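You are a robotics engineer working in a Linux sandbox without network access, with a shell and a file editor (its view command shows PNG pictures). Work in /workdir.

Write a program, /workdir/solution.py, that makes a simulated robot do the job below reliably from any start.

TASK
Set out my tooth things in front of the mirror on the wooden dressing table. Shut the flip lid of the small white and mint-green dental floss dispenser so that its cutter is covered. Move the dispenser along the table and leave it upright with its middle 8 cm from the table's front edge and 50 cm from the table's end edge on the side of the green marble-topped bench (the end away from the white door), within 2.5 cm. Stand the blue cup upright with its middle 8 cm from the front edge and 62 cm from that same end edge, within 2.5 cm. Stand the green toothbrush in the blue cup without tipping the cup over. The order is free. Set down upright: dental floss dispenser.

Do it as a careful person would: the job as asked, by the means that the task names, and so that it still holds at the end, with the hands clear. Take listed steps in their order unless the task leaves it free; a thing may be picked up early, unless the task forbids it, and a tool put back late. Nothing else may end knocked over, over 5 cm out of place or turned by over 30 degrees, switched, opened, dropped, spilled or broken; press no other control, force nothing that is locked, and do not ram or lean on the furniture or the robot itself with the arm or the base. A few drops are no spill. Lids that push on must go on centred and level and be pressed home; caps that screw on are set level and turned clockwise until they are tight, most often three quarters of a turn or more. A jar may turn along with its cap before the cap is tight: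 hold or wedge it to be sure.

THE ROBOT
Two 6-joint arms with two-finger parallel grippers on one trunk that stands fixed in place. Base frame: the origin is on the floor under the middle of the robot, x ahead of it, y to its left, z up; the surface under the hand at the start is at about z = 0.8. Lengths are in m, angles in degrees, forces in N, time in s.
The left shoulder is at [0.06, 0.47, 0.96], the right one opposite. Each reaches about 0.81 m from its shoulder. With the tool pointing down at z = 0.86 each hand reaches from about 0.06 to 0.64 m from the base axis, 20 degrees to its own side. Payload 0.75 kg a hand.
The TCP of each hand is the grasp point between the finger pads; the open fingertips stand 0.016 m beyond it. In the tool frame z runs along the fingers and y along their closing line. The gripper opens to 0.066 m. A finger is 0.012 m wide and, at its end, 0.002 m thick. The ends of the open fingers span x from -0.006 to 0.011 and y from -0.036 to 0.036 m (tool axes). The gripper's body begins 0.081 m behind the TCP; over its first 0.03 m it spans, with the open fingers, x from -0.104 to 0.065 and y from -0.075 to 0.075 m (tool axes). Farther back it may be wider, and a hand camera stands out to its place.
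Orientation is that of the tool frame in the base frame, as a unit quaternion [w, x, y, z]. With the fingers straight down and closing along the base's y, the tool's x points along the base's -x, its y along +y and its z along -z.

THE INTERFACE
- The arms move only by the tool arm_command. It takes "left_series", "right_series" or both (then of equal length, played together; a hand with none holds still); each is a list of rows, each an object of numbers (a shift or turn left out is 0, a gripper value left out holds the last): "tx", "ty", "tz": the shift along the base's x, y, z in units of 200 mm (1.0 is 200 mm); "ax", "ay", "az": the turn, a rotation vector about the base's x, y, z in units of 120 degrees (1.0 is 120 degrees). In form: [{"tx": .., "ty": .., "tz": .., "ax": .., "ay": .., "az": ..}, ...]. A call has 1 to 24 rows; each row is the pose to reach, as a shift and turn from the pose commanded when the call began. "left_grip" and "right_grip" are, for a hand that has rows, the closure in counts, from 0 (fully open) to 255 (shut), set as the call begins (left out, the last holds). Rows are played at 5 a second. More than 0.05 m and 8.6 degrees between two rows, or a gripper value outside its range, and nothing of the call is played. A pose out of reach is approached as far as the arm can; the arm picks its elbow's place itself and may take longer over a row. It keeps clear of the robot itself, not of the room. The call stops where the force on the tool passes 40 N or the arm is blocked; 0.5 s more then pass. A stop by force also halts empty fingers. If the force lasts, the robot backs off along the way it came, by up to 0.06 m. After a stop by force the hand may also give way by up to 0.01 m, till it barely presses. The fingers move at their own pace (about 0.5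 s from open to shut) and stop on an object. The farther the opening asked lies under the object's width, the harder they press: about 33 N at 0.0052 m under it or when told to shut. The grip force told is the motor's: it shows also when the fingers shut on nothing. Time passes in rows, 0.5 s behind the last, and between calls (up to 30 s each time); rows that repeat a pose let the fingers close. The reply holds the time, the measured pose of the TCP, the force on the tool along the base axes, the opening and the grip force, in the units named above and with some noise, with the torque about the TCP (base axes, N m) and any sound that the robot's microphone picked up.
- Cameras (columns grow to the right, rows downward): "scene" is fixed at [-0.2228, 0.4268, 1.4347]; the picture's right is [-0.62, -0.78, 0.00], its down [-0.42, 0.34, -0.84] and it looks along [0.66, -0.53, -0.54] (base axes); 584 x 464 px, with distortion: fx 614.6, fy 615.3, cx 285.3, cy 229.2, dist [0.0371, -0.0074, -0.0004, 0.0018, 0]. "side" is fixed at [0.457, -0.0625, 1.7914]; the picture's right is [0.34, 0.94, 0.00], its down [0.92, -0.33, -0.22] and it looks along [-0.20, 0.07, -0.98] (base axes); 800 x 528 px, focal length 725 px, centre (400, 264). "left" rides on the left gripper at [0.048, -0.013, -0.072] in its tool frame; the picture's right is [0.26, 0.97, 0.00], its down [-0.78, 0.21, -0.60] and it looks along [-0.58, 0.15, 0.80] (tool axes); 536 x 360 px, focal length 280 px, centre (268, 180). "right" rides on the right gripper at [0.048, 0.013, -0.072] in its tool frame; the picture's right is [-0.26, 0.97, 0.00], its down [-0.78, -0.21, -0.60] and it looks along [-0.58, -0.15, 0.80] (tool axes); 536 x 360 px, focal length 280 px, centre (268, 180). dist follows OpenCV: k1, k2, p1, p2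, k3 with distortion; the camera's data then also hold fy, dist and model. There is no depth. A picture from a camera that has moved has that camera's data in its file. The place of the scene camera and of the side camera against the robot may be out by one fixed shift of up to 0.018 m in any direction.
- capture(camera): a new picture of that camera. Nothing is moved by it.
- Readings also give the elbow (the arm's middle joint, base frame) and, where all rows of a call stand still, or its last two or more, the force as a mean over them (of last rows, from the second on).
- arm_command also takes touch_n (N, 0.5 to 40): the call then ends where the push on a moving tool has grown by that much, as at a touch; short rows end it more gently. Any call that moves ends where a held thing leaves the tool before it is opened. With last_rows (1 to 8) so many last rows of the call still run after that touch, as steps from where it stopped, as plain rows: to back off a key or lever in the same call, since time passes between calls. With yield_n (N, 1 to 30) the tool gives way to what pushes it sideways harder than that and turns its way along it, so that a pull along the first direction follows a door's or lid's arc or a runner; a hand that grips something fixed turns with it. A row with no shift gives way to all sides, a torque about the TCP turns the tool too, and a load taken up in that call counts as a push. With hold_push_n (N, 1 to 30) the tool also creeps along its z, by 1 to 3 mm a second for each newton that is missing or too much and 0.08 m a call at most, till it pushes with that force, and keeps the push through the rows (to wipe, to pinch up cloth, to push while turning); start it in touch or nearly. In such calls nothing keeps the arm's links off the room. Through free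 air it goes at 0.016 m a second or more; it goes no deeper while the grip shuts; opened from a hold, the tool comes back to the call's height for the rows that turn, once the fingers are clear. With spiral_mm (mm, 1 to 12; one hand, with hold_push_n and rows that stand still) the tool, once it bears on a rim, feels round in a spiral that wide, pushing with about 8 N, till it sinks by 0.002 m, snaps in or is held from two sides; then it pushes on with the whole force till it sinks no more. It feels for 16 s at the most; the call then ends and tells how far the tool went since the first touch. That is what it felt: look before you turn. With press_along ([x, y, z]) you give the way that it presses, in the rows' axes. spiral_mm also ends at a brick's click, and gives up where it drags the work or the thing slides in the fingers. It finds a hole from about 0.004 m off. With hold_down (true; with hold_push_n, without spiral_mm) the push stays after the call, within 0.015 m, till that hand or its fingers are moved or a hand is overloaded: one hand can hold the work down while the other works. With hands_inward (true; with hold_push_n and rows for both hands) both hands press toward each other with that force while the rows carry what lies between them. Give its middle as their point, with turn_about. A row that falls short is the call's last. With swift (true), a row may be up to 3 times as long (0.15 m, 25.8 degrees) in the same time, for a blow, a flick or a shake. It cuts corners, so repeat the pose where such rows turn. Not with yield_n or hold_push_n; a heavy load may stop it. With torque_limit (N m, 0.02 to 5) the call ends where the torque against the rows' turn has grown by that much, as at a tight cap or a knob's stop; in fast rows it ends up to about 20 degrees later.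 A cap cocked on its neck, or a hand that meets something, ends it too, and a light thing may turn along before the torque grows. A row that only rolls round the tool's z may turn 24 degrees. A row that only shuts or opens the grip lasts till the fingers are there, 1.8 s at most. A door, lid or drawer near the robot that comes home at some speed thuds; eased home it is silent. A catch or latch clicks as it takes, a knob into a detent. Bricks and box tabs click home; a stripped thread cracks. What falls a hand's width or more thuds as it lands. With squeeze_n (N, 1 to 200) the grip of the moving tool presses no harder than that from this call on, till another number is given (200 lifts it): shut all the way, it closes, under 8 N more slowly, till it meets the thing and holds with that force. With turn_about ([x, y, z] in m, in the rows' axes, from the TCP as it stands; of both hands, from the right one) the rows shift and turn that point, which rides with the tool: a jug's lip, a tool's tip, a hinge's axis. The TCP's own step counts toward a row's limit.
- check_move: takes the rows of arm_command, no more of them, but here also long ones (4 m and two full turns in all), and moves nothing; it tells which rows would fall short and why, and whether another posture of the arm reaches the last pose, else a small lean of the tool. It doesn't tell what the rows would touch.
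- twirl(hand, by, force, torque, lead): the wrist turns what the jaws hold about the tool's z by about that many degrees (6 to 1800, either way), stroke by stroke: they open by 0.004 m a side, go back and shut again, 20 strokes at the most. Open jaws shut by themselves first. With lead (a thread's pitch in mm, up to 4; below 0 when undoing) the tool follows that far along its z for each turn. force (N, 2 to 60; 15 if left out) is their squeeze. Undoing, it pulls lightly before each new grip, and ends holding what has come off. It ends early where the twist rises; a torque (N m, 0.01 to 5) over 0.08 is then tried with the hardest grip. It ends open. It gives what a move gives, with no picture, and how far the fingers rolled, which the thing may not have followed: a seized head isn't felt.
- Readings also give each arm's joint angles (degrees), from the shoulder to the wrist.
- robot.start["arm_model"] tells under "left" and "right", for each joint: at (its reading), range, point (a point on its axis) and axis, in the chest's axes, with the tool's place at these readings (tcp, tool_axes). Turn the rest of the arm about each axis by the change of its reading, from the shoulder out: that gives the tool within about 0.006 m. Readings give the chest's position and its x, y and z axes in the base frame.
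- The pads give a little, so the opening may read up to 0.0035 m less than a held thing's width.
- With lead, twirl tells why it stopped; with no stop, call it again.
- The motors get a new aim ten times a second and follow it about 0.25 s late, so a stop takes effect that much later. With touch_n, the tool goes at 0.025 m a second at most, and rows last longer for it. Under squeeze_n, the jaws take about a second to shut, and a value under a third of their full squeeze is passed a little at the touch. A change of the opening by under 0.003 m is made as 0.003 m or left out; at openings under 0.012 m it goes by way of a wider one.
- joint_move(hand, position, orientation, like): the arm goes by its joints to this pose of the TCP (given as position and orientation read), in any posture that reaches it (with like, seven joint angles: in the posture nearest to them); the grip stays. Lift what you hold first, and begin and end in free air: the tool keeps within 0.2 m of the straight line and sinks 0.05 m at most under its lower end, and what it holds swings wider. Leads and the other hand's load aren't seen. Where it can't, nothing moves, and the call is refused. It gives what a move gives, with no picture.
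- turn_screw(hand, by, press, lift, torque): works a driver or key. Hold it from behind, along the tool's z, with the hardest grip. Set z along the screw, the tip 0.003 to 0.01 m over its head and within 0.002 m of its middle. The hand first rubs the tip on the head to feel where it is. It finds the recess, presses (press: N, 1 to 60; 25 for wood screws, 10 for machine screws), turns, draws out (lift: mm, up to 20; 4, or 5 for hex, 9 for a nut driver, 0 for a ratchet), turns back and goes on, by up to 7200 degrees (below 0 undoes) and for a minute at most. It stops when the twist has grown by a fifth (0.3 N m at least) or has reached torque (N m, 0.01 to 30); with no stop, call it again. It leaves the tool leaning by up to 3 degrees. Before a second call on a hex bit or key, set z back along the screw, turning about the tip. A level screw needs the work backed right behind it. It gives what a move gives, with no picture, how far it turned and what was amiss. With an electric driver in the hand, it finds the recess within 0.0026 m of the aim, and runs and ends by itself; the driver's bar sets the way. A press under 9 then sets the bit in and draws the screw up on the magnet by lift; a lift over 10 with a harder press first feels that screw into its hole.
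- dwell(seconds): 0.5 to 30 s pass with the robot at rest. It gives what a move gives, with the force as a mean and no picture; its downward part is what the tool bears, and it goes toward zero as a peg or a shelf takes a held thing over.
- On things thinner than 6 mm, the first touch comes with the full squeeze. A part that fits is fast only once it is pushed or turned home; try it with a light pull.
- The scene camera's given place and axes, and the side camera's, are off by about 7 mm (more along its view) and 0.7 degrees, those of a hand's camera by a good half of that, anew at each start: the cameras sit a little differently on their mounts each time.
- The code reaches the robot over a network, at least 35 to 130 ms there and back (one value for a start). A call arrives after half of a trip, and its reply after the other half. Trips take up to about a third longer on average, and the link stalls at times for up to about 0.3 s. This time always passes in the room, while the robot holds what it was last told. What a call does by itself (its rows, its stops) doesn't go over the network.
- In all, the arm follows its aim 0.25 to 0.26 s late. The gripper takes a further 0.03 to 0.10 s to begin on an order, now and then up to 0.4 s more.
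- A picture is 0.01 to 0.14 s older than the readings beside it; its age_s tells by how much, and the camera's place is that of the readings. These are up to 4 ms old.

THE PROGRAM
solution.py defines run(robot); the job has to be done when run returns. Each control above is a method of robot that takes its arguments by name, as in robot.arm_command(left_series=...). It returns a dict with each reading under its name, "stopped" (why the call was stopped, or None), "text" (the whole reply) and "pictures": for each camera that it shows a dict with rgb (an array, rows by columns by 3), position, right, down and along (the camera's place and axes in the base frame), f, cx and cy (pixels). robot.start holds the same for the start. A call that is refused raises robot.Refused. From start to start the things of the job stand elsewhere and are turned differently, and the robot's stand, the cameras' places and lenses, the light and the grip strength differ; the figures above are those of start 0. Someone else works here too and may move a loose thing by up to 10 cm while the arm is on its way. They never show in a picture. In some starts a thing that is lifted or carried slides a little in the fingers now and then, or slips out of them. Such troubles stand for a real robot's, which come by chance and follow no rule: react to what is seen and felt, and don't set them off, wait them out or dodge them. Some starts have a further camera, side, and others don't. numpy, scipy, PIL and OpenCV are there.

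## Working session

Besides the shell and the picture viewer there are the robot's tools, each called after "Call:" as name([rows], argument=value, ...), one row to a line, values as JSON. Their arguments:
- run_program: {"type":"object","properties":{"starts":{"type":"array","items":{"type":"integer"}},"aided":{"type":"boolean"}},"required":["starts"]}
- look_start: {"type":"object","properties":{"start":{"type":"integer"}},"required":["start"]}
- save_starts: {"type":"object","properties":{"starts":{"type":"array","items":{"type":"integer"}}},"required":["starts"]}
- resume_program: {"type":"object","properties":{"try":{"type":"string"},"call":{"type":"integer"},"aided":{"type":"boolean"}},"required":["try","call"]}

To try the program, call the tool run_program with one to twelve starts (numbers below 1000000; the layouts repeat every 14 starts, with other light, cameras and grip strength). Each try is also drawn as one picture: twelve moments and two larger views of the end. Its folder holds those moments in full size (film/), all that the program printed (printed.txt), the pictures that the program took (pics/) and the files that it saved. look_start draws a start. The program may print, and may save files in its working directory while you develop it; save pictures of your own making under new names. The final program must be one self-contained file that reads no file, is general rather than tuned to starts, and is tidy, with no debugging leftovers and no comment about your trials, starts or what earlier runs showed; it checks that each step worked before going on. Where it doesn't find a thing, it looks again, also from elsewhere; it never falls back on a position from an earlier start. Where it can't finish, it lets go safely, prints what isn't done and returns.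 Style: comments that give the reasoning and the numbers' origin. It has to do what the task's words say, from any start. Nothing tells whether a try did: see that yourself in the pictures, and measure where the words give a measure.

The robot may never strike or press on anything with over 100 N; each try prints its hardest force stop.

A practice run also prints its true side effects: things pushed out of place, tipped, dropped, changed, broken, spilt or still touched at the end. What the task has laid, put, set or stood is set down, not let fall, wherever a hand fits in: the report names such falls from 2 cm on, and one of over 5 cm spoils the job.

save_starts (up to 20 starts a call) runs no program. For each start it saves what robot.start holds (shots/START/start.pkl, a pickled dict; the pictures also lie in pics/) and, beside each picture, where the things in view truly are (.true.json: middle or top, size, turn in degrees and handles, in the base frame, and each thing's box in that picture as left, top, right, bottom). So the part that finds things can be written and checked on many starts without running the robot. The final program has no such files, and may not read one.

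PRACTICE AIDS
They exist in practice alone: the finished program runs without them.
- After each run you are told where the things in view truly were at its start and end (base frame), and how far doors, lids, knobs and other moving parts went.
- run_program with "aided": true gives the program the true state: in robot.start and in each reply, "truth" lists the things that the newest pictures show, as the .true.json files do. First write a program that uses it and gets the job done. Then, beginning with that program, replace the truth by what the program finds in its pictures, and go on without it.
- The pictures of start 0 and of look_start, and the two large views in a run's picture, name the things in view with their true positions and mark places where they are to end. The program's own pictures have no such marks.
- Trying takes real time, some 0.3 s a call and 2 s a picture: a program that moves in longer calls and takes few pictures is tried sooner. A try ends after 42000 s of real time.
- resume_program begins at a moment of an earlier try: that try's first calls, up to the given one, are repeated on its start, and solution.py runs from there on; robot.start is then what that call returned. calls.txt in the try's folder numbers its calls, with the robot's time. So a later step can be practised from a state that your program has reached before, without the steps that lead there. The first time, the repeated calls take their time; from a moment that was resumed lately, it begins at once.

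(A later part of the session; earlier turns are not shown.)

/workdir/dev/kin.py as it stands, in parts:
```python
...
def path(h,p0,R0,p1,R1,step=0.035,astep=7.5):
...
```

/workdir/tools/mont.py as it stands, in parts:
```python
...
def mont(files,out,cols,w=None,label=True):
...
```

```bash
cd /workdir; for s in 8 2; do echo "#### $s"; cat runs/011_start$s/dev.txt | cut -c1-230; done
```

```text
#### 8
[38] surveyed {'dispenser': array([ 346.0,   60.0]), 'cup': array([346.0, -60.0])} [ 0.7  0.3 -0.1 -1.1  3.0  0.0  0.2  0.1  0.2  0.3  0.7 -1.4] 5s 
    dispenser [377.6 -57.4 131.0 109.4] [0.384, -0.06, 0.818] 131.0 0 
    brush [443.8  72.2  91.4  -4.5] [0.451, 0.071, 0.808] 91.0 0 
    cup [ 391.2 -177.5    0.0    0.0] [0.397, -0.18, 0.843] 27.0 0
[38] == shut_lid
[38] plan dispenser 1s {} right head -139 tilt 0 to [ 326.0    0.0  818.0  120.0] lift 14
[41]  look right dispenser [377.5 -57.6 130.9 109.4] [0.384, -0.06, 0.818] 131.0 0 | brush [443.6  72.1  91.4  -4.7] [0.451, 0.071, 0.808] 91.0 0
[43]  look right dispenser [377.3 -57.8 130.9 109.5] [0.384, -0.06, 0.818] 131.0 0 | brush [443.4  71.9  91.4  -4.8] [0.451, 0.071, 0.808] 91.0 0
[48] grip right dispenser gap 0.0392 err [-0.1  0.1 -0.2]
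[56]  look right dispenser [ 327.0    1.3  120.3  109.8] [0.334, 0.0, 0.818] 120.0 0 | brush [443.6  72.1  91.4  -4.7] [0.451, 0.071, 0.808] 91.0 0
[56] == shut_lid
[56] plan dispenser 0s {} left head -150 tilt 0 to [ 386.0   40.0  818.0    0.0] lift 14
[60]  look left dispenser [ 327.3    0.9  120.3  109.6] [0.334, 0.0, 0.818] 120.0 0 | brush [444.0  72.0  91.4  -4.5] [0.451, 0.071, 0.808] 91.0 0
[62]  look left dispenser [ 327.5    0.7  120.3  109.5] [0.334, 0.0, 0.818] 120.0 0 | brush [444.2  71.8  91.4  -4.4] [0.451, 0.071, 0.808] 91.0 0
[67] grip left dispenser gap 0.0392 err [ 1.1  0.4 -1.0]
[77]  look left cup [ 442.6 -159.1    0.0    0.0] [0.449, -0.16, 0.843] 28.0 0 | dispenser [ 384.5   39.9    0.2  109.2] [0.392, 0.038, 0.818] 0.0 0
[77] == shut_lid
[82]  look right dispenser [ 385.6   40.5    0.2  109.2] [0.392, 0.038, 0.818] 0.0 0 | brush [444.2  71.9  91.5  -4.6] [0.451, 0.071, 0.808] 91.0 0
[86]  look left dispenser [ 385.4   40.1    0.2  109.1] [0.392, 0.038, 0.818] 0.0 0 | brush [443.9  71.9  91.6  -4.2] [0.451, 0.071, 0.808] 91.0 0
[88]  look right dispenser [ 385.5   40.3    0.2  108.8] [0.392, 0.038, 0.818] 0.0 0 | brush [444.0  71.8  91.6  -4.2] [0.451, 0.071, 0.808] 91.0 0
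[92] grip right dispenser gap 0.0392 err [-0.1 -0.6 -0.7]
[97]   tip [ 1.8 27.3 -0.8] [10.0 -9.8 -8.1] lid [0.393, 0.055, 0.844] 110.1 | body [0.393, 0.039, 0.819] 0.0 0
[100]   tip [ 0.2 17.2 -0.5] [-9.9  7.1  5.2] lid [0.393, 0.055, 0.844] 110.1 | body [0.393, 0.039, 0.819] 0.0 0
[103]   tip [-0.4 12.9  5.3] [-1.6  1.9 -8.4] lid [0.393, 0.052, 0.847] 84.3 | body [0.393, 0.039, 0.819] 0.0 0
[105]   tip [-0.2  6.3 14.2] [-0.3  2.5 -8.8] lid [0.393, 0.048, 0.848] 65.0 | body [0.393, 0.039, 0.819] 0.0 0
[107]   tip [ 0.0 -2.7 18.6] [-0.2  1.2 -8.3] lid [0.394, 0.042, 0.847] 32.3 | body [0.393, 0.038, 0.819] 0.0 0
[111]   tip [ -1.1 -13.5  20.0] [11.1 -8.1 -6.1] lid [0.394, 0.039, 0.845] 12.9 | body [0.393, 0.038, 0.819] 0.0 0
[113]   tip [  1.0 -14.4  19.4] [-7.2  5.5  6.4] lid [0.394, 0.039, 0.845] 11.2 | body [0.393, 0.038, 0.819] 0.0 0
[115]   tip [  2.2 -13.8  19.0] [-7.4  4.2  7.4] lid [0.393, 0.039, 0.844] 10.5 | body [0.393, 0.038, 0.819] 0.0 0
[117]   tip [  2.5 -13.4  18.7] [ 2.7 -1.3 10.1] lid [0.393, 0.038, 0.844] 9.6 | body [0.393, 0.038, 0.818] 0.0 0
[119]   tip [  0.1 -14.1  18.1] [ 3.5 -1.6 11.3] lid [0.393, 0.037, 0.843] 2.6 | body [0.393, 0.038, 0.818] 0.0 0
[121]   tip [ -1.9 -14.8  17.0] [  2.0   0.8  12.8] lid [0.393, 0.037, 0.842] -0.0 | body [0.393, 0.038, 0.818] 0.0 0
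[125]   tip [  0.2 -14.1  33.1] [-3.0 -0.6 -6.9] lid [0.393, 0.037, 0.842] -0.0 | body [0.393, 0.038, 0.818] 0.0 0
[129]  look right dispenser [387.0  41.0   0.6  -8.9] [0.393, 0.038, 0.818] -1.0 0 | brush [443.9  71.7  91.6  -4.3] [0.451, 0.071, 0.808] 91.0 0
[131]  look left cup [ 443.7 -158.8    0.0    0.0] [0.449, -0.16, 0.843] 28.0 0 | dispenser [386.7  40.6   0.4  -5.8] [0.393, 0.038, 0.818] -1.0 0
[131] == set_out dispenser
[131] plan dispenser 0s {} left head 90 tilt 0 to [ 346.0   60.0  818.0    0.0] lift 14
[137]  look left dispenser [387.1  40.4  -0.1  -5.7] [0.393, 0.038, 0.818] -1.0 0
[139]  look left dispenser [387.3  40.4  -0.1  -5.7] [0.393, 0.038, 0.818] -1.0 0
[143] grip left dispenser gap 0.0392 err [-0.1  0.6  0.3]
[152]  look left dispenser [346.9  59.0   0.2  -4.6] [0.353, 0.057, 0.818] 0.0 0
[152] == set_out cup
[152] plan cup 0s {} right head 180 tilt 4 to [346.0 -60.0 800.0   0.0] lift 14
[157]  look right cup [ 444.1 -159.2    0.0    0.0] [0.449, -0.16, 0.843] 28.0 0 | brush [444.3  71.4  91.6  -4.2] [0.451, 0.071, 0.808] 91.0 0
[159]  look right cup [ 444.1 -159.2    0.0    0.0] [0.449, -0.16, 0.843] 28.0 0 | brush [444.3  71.3  91.6  -4.1] [0.451, 0.071, 0.808] 91.0 0
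[164] grip right cup gap 0.0036 err [-0.2 -1.4 -1.4]
[172]  look right cup [348.2 -58.2  -0.0   0.0] [0.353, -0.059, 0.843] 26.0 0 | dispenser [346.6  58.9   0.1  -4.5] [0.353, 0.057, 0.818] 0.0 0 | brush [444.4  71.3  91.6  -4.2] [0.451, 0.071, 0.808] 91.0 0
[172] == stand_brush
[172] plan brush 0s {'last_is_free': True} left head -88 tilt 30 to [370.2 -64.1 895.2 -15.0] lift None
[177]  look left brush [443.9  71.8  91.6  -4.9] [0.451, 0.071, 0.808] 91.0 0
[179]  look left brush [443.3  72.5  91.7  -5.0] [0.451, 0.071, 0.808] 91.0 0
[184] grip left brush gap 0.01 err [ 0.4 -1.1  0.4]
#### 2
[38] surveyed {'dispenser': array([ 348.0,  158.0]), 'cup': array([ 348.0,   38.0])} [-0.3  0.6 -0.4  1.2  1.5  0.8  1.6  0.5 -0.2 -3.7 -0.0  0.9] 5s 
    dispenser [ 356.5    1.2  149.8  108.9] [0.36, 0.001, 0.818] 149.0 0 
    brush [438.7 113.3  91.9  -3.4] [0.443, 0.114, 0.808] 92.0 0 
    cup [404.9 -90.7   0.0   0.0] [0.408, -0.091, 0.843] 111.0 0
[38] == shut_lid
[38] plan dispenser 0s {} left head -120 tilt 15 to [ 328.0  120.0  818.0  180.0] lift 14
[43]  look left dispenser [ 356.3    1.5  149.7  108.7] [0.36, 0.001, 0.818] 149.0 0
[45]  look left dispenser [ 356.0    1.8  149.7  108.2] [0.36, 0.001, 0.818] 149.0 0
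[50] grip left dispenser gap 0.0391 err [ 0.3 -1.3 -1.0]
[59]  look left cup [404.4 -89.9   0.0   0.0] [0.408, -0.091, 0.843] 111.0 0 | dispenser [ 328.5  118.4  180.0  104.0] [0.333, 0.117, 0.818] 180.0 0 | brush [438.2 114.1  92.0  -1.8] [0.443, 0.114, 0.808] 92.0 0
[59] == shut_lid
[62]  look left dispenser [ 328.8  118.0  180.0  104.5] [0.333, 0.117, 0.818] 180.0 0 | brush [438.4 114.0  92.0  -1.4] [0.443, 0.114, 0.808] 92.0 0
[66]  look right dispenser [ 329.2  118.4  180.1  107.3] [0.333, 0.117, 0.818] 180.0 0 | brush [438.7 114.2  92.1  -1.5] [0.443, 0.114, 0.808] 92.0 0
[68]  look left dispenser [ 329.4  118.2  180.2  110.6] [0.333, 0.117, 0.818] 180.0 0
[73] grip left dispenser gap 0.0388 err [-0.2  0.4  0.1]
[78]   tip [ 0.7 27.5 -2.3] [ 8.7  8.8 -6.6] lid [0.333, 0.101, 0.843] 110.0 | body [0.333, 0.117, 0.818] 180.0 0
[81]   tip [ 0.1 16.6 -0.2] [ -7.4 -10.0   5.7] lid [0.333, 0.103, 0.845] 90.5 | body [0.333, 0.117, 0.818] 180.0 0
[85]   tip [  0.9  13.2   4.9] [10.4 13.2 -9.3] lid [0.333, 0.109, 0.847] 54.9 | body [0.333, 0.117, 0.818] 180.0 0
[89]   tip [-0.3  7.2 14.7] [10.8 14.1 -8.3] lid [0.333, 0.115, 0.846] 25.7 | body [0.333, 0.117, 0.818] 180.0 0
[93]   tip [-0.2 -4.1 19.5] [ 3.8  4.3  3.7] lid [0.333, 0.115, 0.845] 22.8 | body [0.333, 0.117, 0.818] 180.0 0
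[96]   tip [ -0.7 -13.7  20.5] [ -6.9 -13.6   5.6] lid [0.333, 0.117, 0.844] 12.3 | body [0.333, 0.118, 0.818] 180.0 0
[98]   tip [ -0.5 -14.9  20.9] [ 3.0  2.2  6.9] lid [0.333, 0.117, 0.844] 12.1 | body [0.333, 0.118, 0.818] 180.0 0
[100]   tip [ -0.0 -14.4  20.0] [ 0.6 -0.9  7.5] lid [0.333, 0.117, 0.844] 10.5 | body [0.333, 0.118, 0.818] 180.0 0
[102]   tip [ -1.7 -13.7  20.0] [ -9.3 -12.0   9.2] lid [0.333, 0.117, 0.844] 11.0 | body [0.333, 0.118, 0.818] 180.0 0
[104]   tip [ -0.0 -14.5  19.6] [-0.7 -2.3 11.0] lid [0.333, 0.117, 0.843] 9.1 | body [0.333, 0.118, 0.818] 180.0 0
[106]   tip [  0.5 -14.2  19.4] [-0.8 -0.9 13.2] lid [0.333, 0.117, 0.843] 8.7 | body [0.333, 0.118, 0.818] 180.0 0
[108]   tip [ -2.5 -14.2  19.6] [ -7.4 -11.3  13.8] lid [0.333, 0.117, 0.843] 9.2 | body [0.333, 0.118, 0.818] 180.0 0
[110]   tip [  0.9 -14.8  17.4] [  5.2   5.6  13.0] lid [0.333, 0.118, 0.842] 0.6 | body [0.333, 0.118, 0.818] 180.0 0
[114]   tip [  1.9 -13.0  26.8] [ 0.7 -0.2 -7.9] lid [0.333, 0.118, 0.842] -0.0 | body [0.333, 0.118, 0.818] 180.0 0
[118]  look left dispenser [ 331.1  118.3 -178.9  -14.5] [0.334, 0.117, 0.818] -180.0 0 | brush [438.1 113.8  92.3  -1.1] [0.443, 0.114, 0.808] 92.0 0
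[120]  look right 
[120] == set_out dispenser
[120] plan dispenser 0s {} left head -89 tilt 0 to [ 348.0  158.0  818.0  180.0] lift 14
[125]  look left cup [405.2 -90.0   0.0   0.0] [0.408, -0.091, 0.843] 111.0 0 | dispenser [ 330.4  117.8 -179.6   -7.4] [0.334, 0.117, 0.818] -180.0 0 | brush [438.3 113.7  92.3  -1.0] [0.443, 0.114, 0.808] 92.0 0
[127]  look left dispenser [ 330.3  117.9 -179.7   -6.1] [0.334, 0.117, 0.818] -180.0 0
[132] grip left dispenser gap 0.0393 err [ 0.1  0.9  3.0]
[141]  look left dispenser [349.1 155.6 179.7  -4.1] [0.353, 0.155, 0.818] 179.0 0 | brush [438.4 114.1  92.3  -0.9] [0.443, 0.114, 0.808] 92.0 0
[141] == set_out cup
[141] plan cup 0s {} right head 40 tilt 4 to [ 348.0   38.0  800.0    0.0] lift 14
[146]  look right 
[146] e "solution.py", line 948, in carry
    self.approach(arm, name, grasp, OPENING[name])
    ~~~~~~~~~~~~~^^^^^^^^^^^^^^^^^^^^^^^^^^^^^^^^^
  File "solution.py", line 931, in approach
    self.confirm(arm, name, planned)
    ~~~~~~~~~~~~^^^^^^^^^^^^^^^^^^^^
  File "solution.py", line 922, in confirm
    raise Trouble(f'the {name} is not where it was')
<run_path>.Trouble: the cup is not where it was
```

```bash
cd /workdir; for s in 5 11; do echo "#### $s"; grep -v ' look ' runs/011_start$s/dev.txt | cut -c1-200; tail -12 runs/011_start$s/dev.txt | grep look | cut -c1-200; done
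```

```text
#### 5
[38] surveyed {'dispenser': array([ 346.0,  106.0]), 'cup': array([346.0, -14.0])} [-0.5  0.2  0.3  0.6  0.6  1.7 -1.3 -0.3  0.6  3.8  1.6 -4.0] 7s 
    dispenser [ 349.9 -103.0  235.5  110.2] [0.357, -0.105, 0.818] -124.0 0 
    brush [ 431.3  139.0  274.0    3.8] [0.438, 0.137, 0.808] -85.0 0 
    cup [ 432.5 -146.3    0.0    0.0] [0.44, -0.148, 0.843] -110.0 0
[38] == shut_lid
[38] plan dispenser 0s {} right head -34 tilt 15 to [ 356.0   40.0  818.0    0.0] lift 14
[48] grip right dispenser gap 0.039 err [ 0.0  0.0  0.9]
[58] == shut_lid
[65]   File "solution.py", line 979, in shut_lid
    self.approach(pusher, 'dispenser', PUSH[0], 0.05)
    ~~~~~~~~~~~~~^^^^^^^^^^^^^^^^^^^^^^^^^^^^^^^^^^^^
  File "solution.py", line 931, in approach
    self.confirm(arm, name, planned)
    ~~~~~~~~~~~~^^^^^^^^^^^^^^^^^^^^
  File "solution.py", line 925, in confirm
    raise Trouble(f'the {name} has moved')
<run_path>.Trouble: the dispenser has moved

[61]  look right dispenser [ 356.6   41.3    0.1  104.7] [0.363, 0.038, 0.818] 0.0 0 | brush [ 431.3  139.4  274.0    3.2] [0.438, 0.137, 0.808] -85.0 0
[65]  look left dispenser [ 354.3   34.7  179.4  144.0] [0.363, 0.038, 0.818] 0.0 0
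#### 11
[38] surveyed {'dispenser': array([ 352.0,   60.0]), 'cup': array([352.0, -60.0])} [ 0.2 -0.0 -0.3 -0.2  0.6 -4.0 -1.4 -0.2  0.5  3.6 -0.8  4.4] 5s 
    dispenser [319.1 -67.7  93.0 111.2] [0.317, -0.07, 0.818] 93.0 0 
    brush [ 438.5   85.9  248.3    2.5] [0.436, 0.083, 0.808] -112.0 0 
    cup [ 432.9 -186.7    0.0    0.0] [0.431, -0.189, 0.843] 5.0 0
[38] == shut_lid
[38] plan dispenser 0s {} right head 3 tilt 15 to [ 332.0   40.0  818.0  180.0] lift 14
[45] grip right dispenser gap 0.0426 err [ 0.5  0.0  1.3]
[53] == shut_lid
[66] grip left dispenser gap 0.0388 err [-0.1 -0.1  0.8]
[71]   tip [-1.5 27.8 -1.1] [ 7.0 10.0 -6.8] lid [0.331, 0.021, 0.843] 110.0 | body [0.331, 0.037, 0.819] 179.0 0
[75]   tip [-0.4 15.7 -1.5] [11.1  9.5 -8.7] lid [0.331, 0.024, 0.846] 85.5 | body [0.332, 0.037, 0.819] 179.0 0
[78]   tip [  0.8  13.2   6.1] [ -0.9  -2.2 -10.3] lid [0.331, 0.025, 0.847] 75.4 | body [0.332, 0.037, 0.819] 179.0 0
[81]   tip [  0.1   5.9  13.5] [-1.5 -4.8 -8.0] lid [0.332, 0.029, 0.848] 55.4 | body [0.332, 0.037, 0.819] 179.0 0
[85]   tip [-0.4 -4.2 21.8] [ 0.4  1.7  5.1] lid [0.332, 0.032, 0.847] 39.5 | body [0.332, 0.037, 0.819] 179.0 0
[88]   tip [  0.1 -13.9  19.7] [ -8.6 -13.2   4.0] lid [0.332, 0.036, 0.845] 12.7 | body [0.332, 0.037, 0.819] 179.0 0
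[90]   tip [  0.1 -15.0  19.9] [-1.0 -2.9  7.1] lid [0.332, 0.036, 0.845] 11.8 | body [0.332, 0.037, 0.819] 179.0 0
[92]   tip [ -2.6 -13.9  19.1] [-3.3 -2.7  7.8] lid [0.332, 0.036, 0.844] 11.0 | body [0.332, 0.037, 0.819] 179.0 1
[94]   tip [ -1.2 -14.3  19.0] [  1.4   0.9  10.1] lid [0.332, 0.037, 0.844] 10.4 | body [0.332, 0.038, 0.819] 179.0 1
[96]   tip [  0.4 -13.7  17.9] [ 0.4 -2.4 10.1] lid [0.332, 0.037, 0.843] 6.2 | body [0.333, 0.038, 0.818] 179.0 0
[98]   tip [ -0.8 -14.7  17.7] [ -8.4 -10.7  12.7] lid [0.333, 0.038, 0.843] 5.4 | body [0.333, 0.038, 0.818] 179.0 0
[100]   tip [ -0.8 -15.0  16.6] [-3.0 -2.6 13.3] lid [0.333, 0.038, 0.842] 0.5 | body [0.333, 0.038, 0.818] 180.0 0
[104]   tip [  0.3 -12.4  30.7] [ 2.8  2.8 -7.5] lid [0.333, 0.038, 0.843] -0.0 | body [0.333, 0.037, 0.819] 180.0 0
[110] == set_out dispenser
[110] plan dispenser 0s {} left head -90 tilt 0 to [ 352.0   60.0  818.0  180.0] lift 14
[119] grip left dispenser gap 0.0424 err [-0.5  0.4  2.1]
[127] == set_out cup
[127] plan cup 0s {} right head 180 tilt 4 to [352.0 -60.0 800.0   0.0] lift 14
[138] grip right cup gap 0.0184 err [ 0.7  1.2  0.8]
[147] == set_out dispenser
[147] plan dispenser 0s {} left head 5 tilt 0 to [352.0  60.0 818.0 -60.0] lift 14
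[151] ^^^^^^^^
  File "solution.py", line 948, in carry
    self.approach(arm, name, grasp, OPENING[name])
    ~~~~~~~~~~~~~^^^^^^^^^^^^^^^^^^^^^^^^^^^^^^^^^
  File "solution.py", line 931, in approach
    self.confirm(arm, name, planned)
    ~~~~~~~~~~~~^^^^^^^^^^^^^^^^^^^^
  File "solution.py", line 925, in confirm
    raise Trouble(f'the {name} has moved')
<run_path>.Trouble: the dispenser has moved

[151]  look left dispenser [350.1  58.2 180.3  -2.0] [0.349, 0.056, 0.818] 180.0 0 | brush [ 438.1   85.2  248.3    1.9] [0.436, 0.083, 0.808] -112.0 0
```

```bash
cd /workdir; python3 - <<'E'
import pickle,sys,cv2,numpy as np
sys.path.insert(0,'tools');from mont import mont
ims=[]
for run,ks in (('011_start5',[58,61,65]),('011_start11',[146,147,151]),('011_start2',[118,120,146]),('011_start8',[157,159,179]),('011_start8',None)):
    L=pickle.load(open(f'runs/{run}/log.pkl','rb'))
    for i,(n,kw,o) in enumerate(L):
        t=o.get('text','')
        for l in t.split('\n'):
            if any(w in l.lower() for w in('click','thud','heard','micro','snap')): print(run,i,l)
    if ks is None: ks=[i for i,e in enumerate(L) if e[0]=='capture'][-3:]
    for k in ks:
        if L[k][0]=='capture':
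            im=L[k][2]['pictures'][L[k][1]['camera']]['rgb'][:,:,::-1].copy();cv2.putText(im,f'{run} {k}',(3,14),0,.5,(0,255,255),1);ims.append(im)
mont(ims,'view/a.png',3)
L=pickle.load(open(f'runs/011_start8/log.pkl','rb'))
print({k for e in L for k in e[2]})
E
```

```text
011_start11 99 heard: click
011_start8 120 heard: click
011_start8 120 heard: click
{'left_orientation', 't', 'right_orientation', 'right_position', 'left_wrist_torque', 'right_elbow', 'right_ft_force', 'left_mean force', 'left_position', 'stopped', 'chest position', 'left_finger_gap', 'heard', 'text', 'pictures', 'chest axes', 'right_joint angles', "left joints allow a turn about the tool's z of", 'right_finger_force', 'right_finger_gap', 'taken', 'left_finger_force', 'left_ft_force', "right joints allow a turn about the tool's z of", 'right_wrist_torque', 'left_joint angles', 'right_mean force', 'truth', 'left_elbow', 'arm_model'}
```

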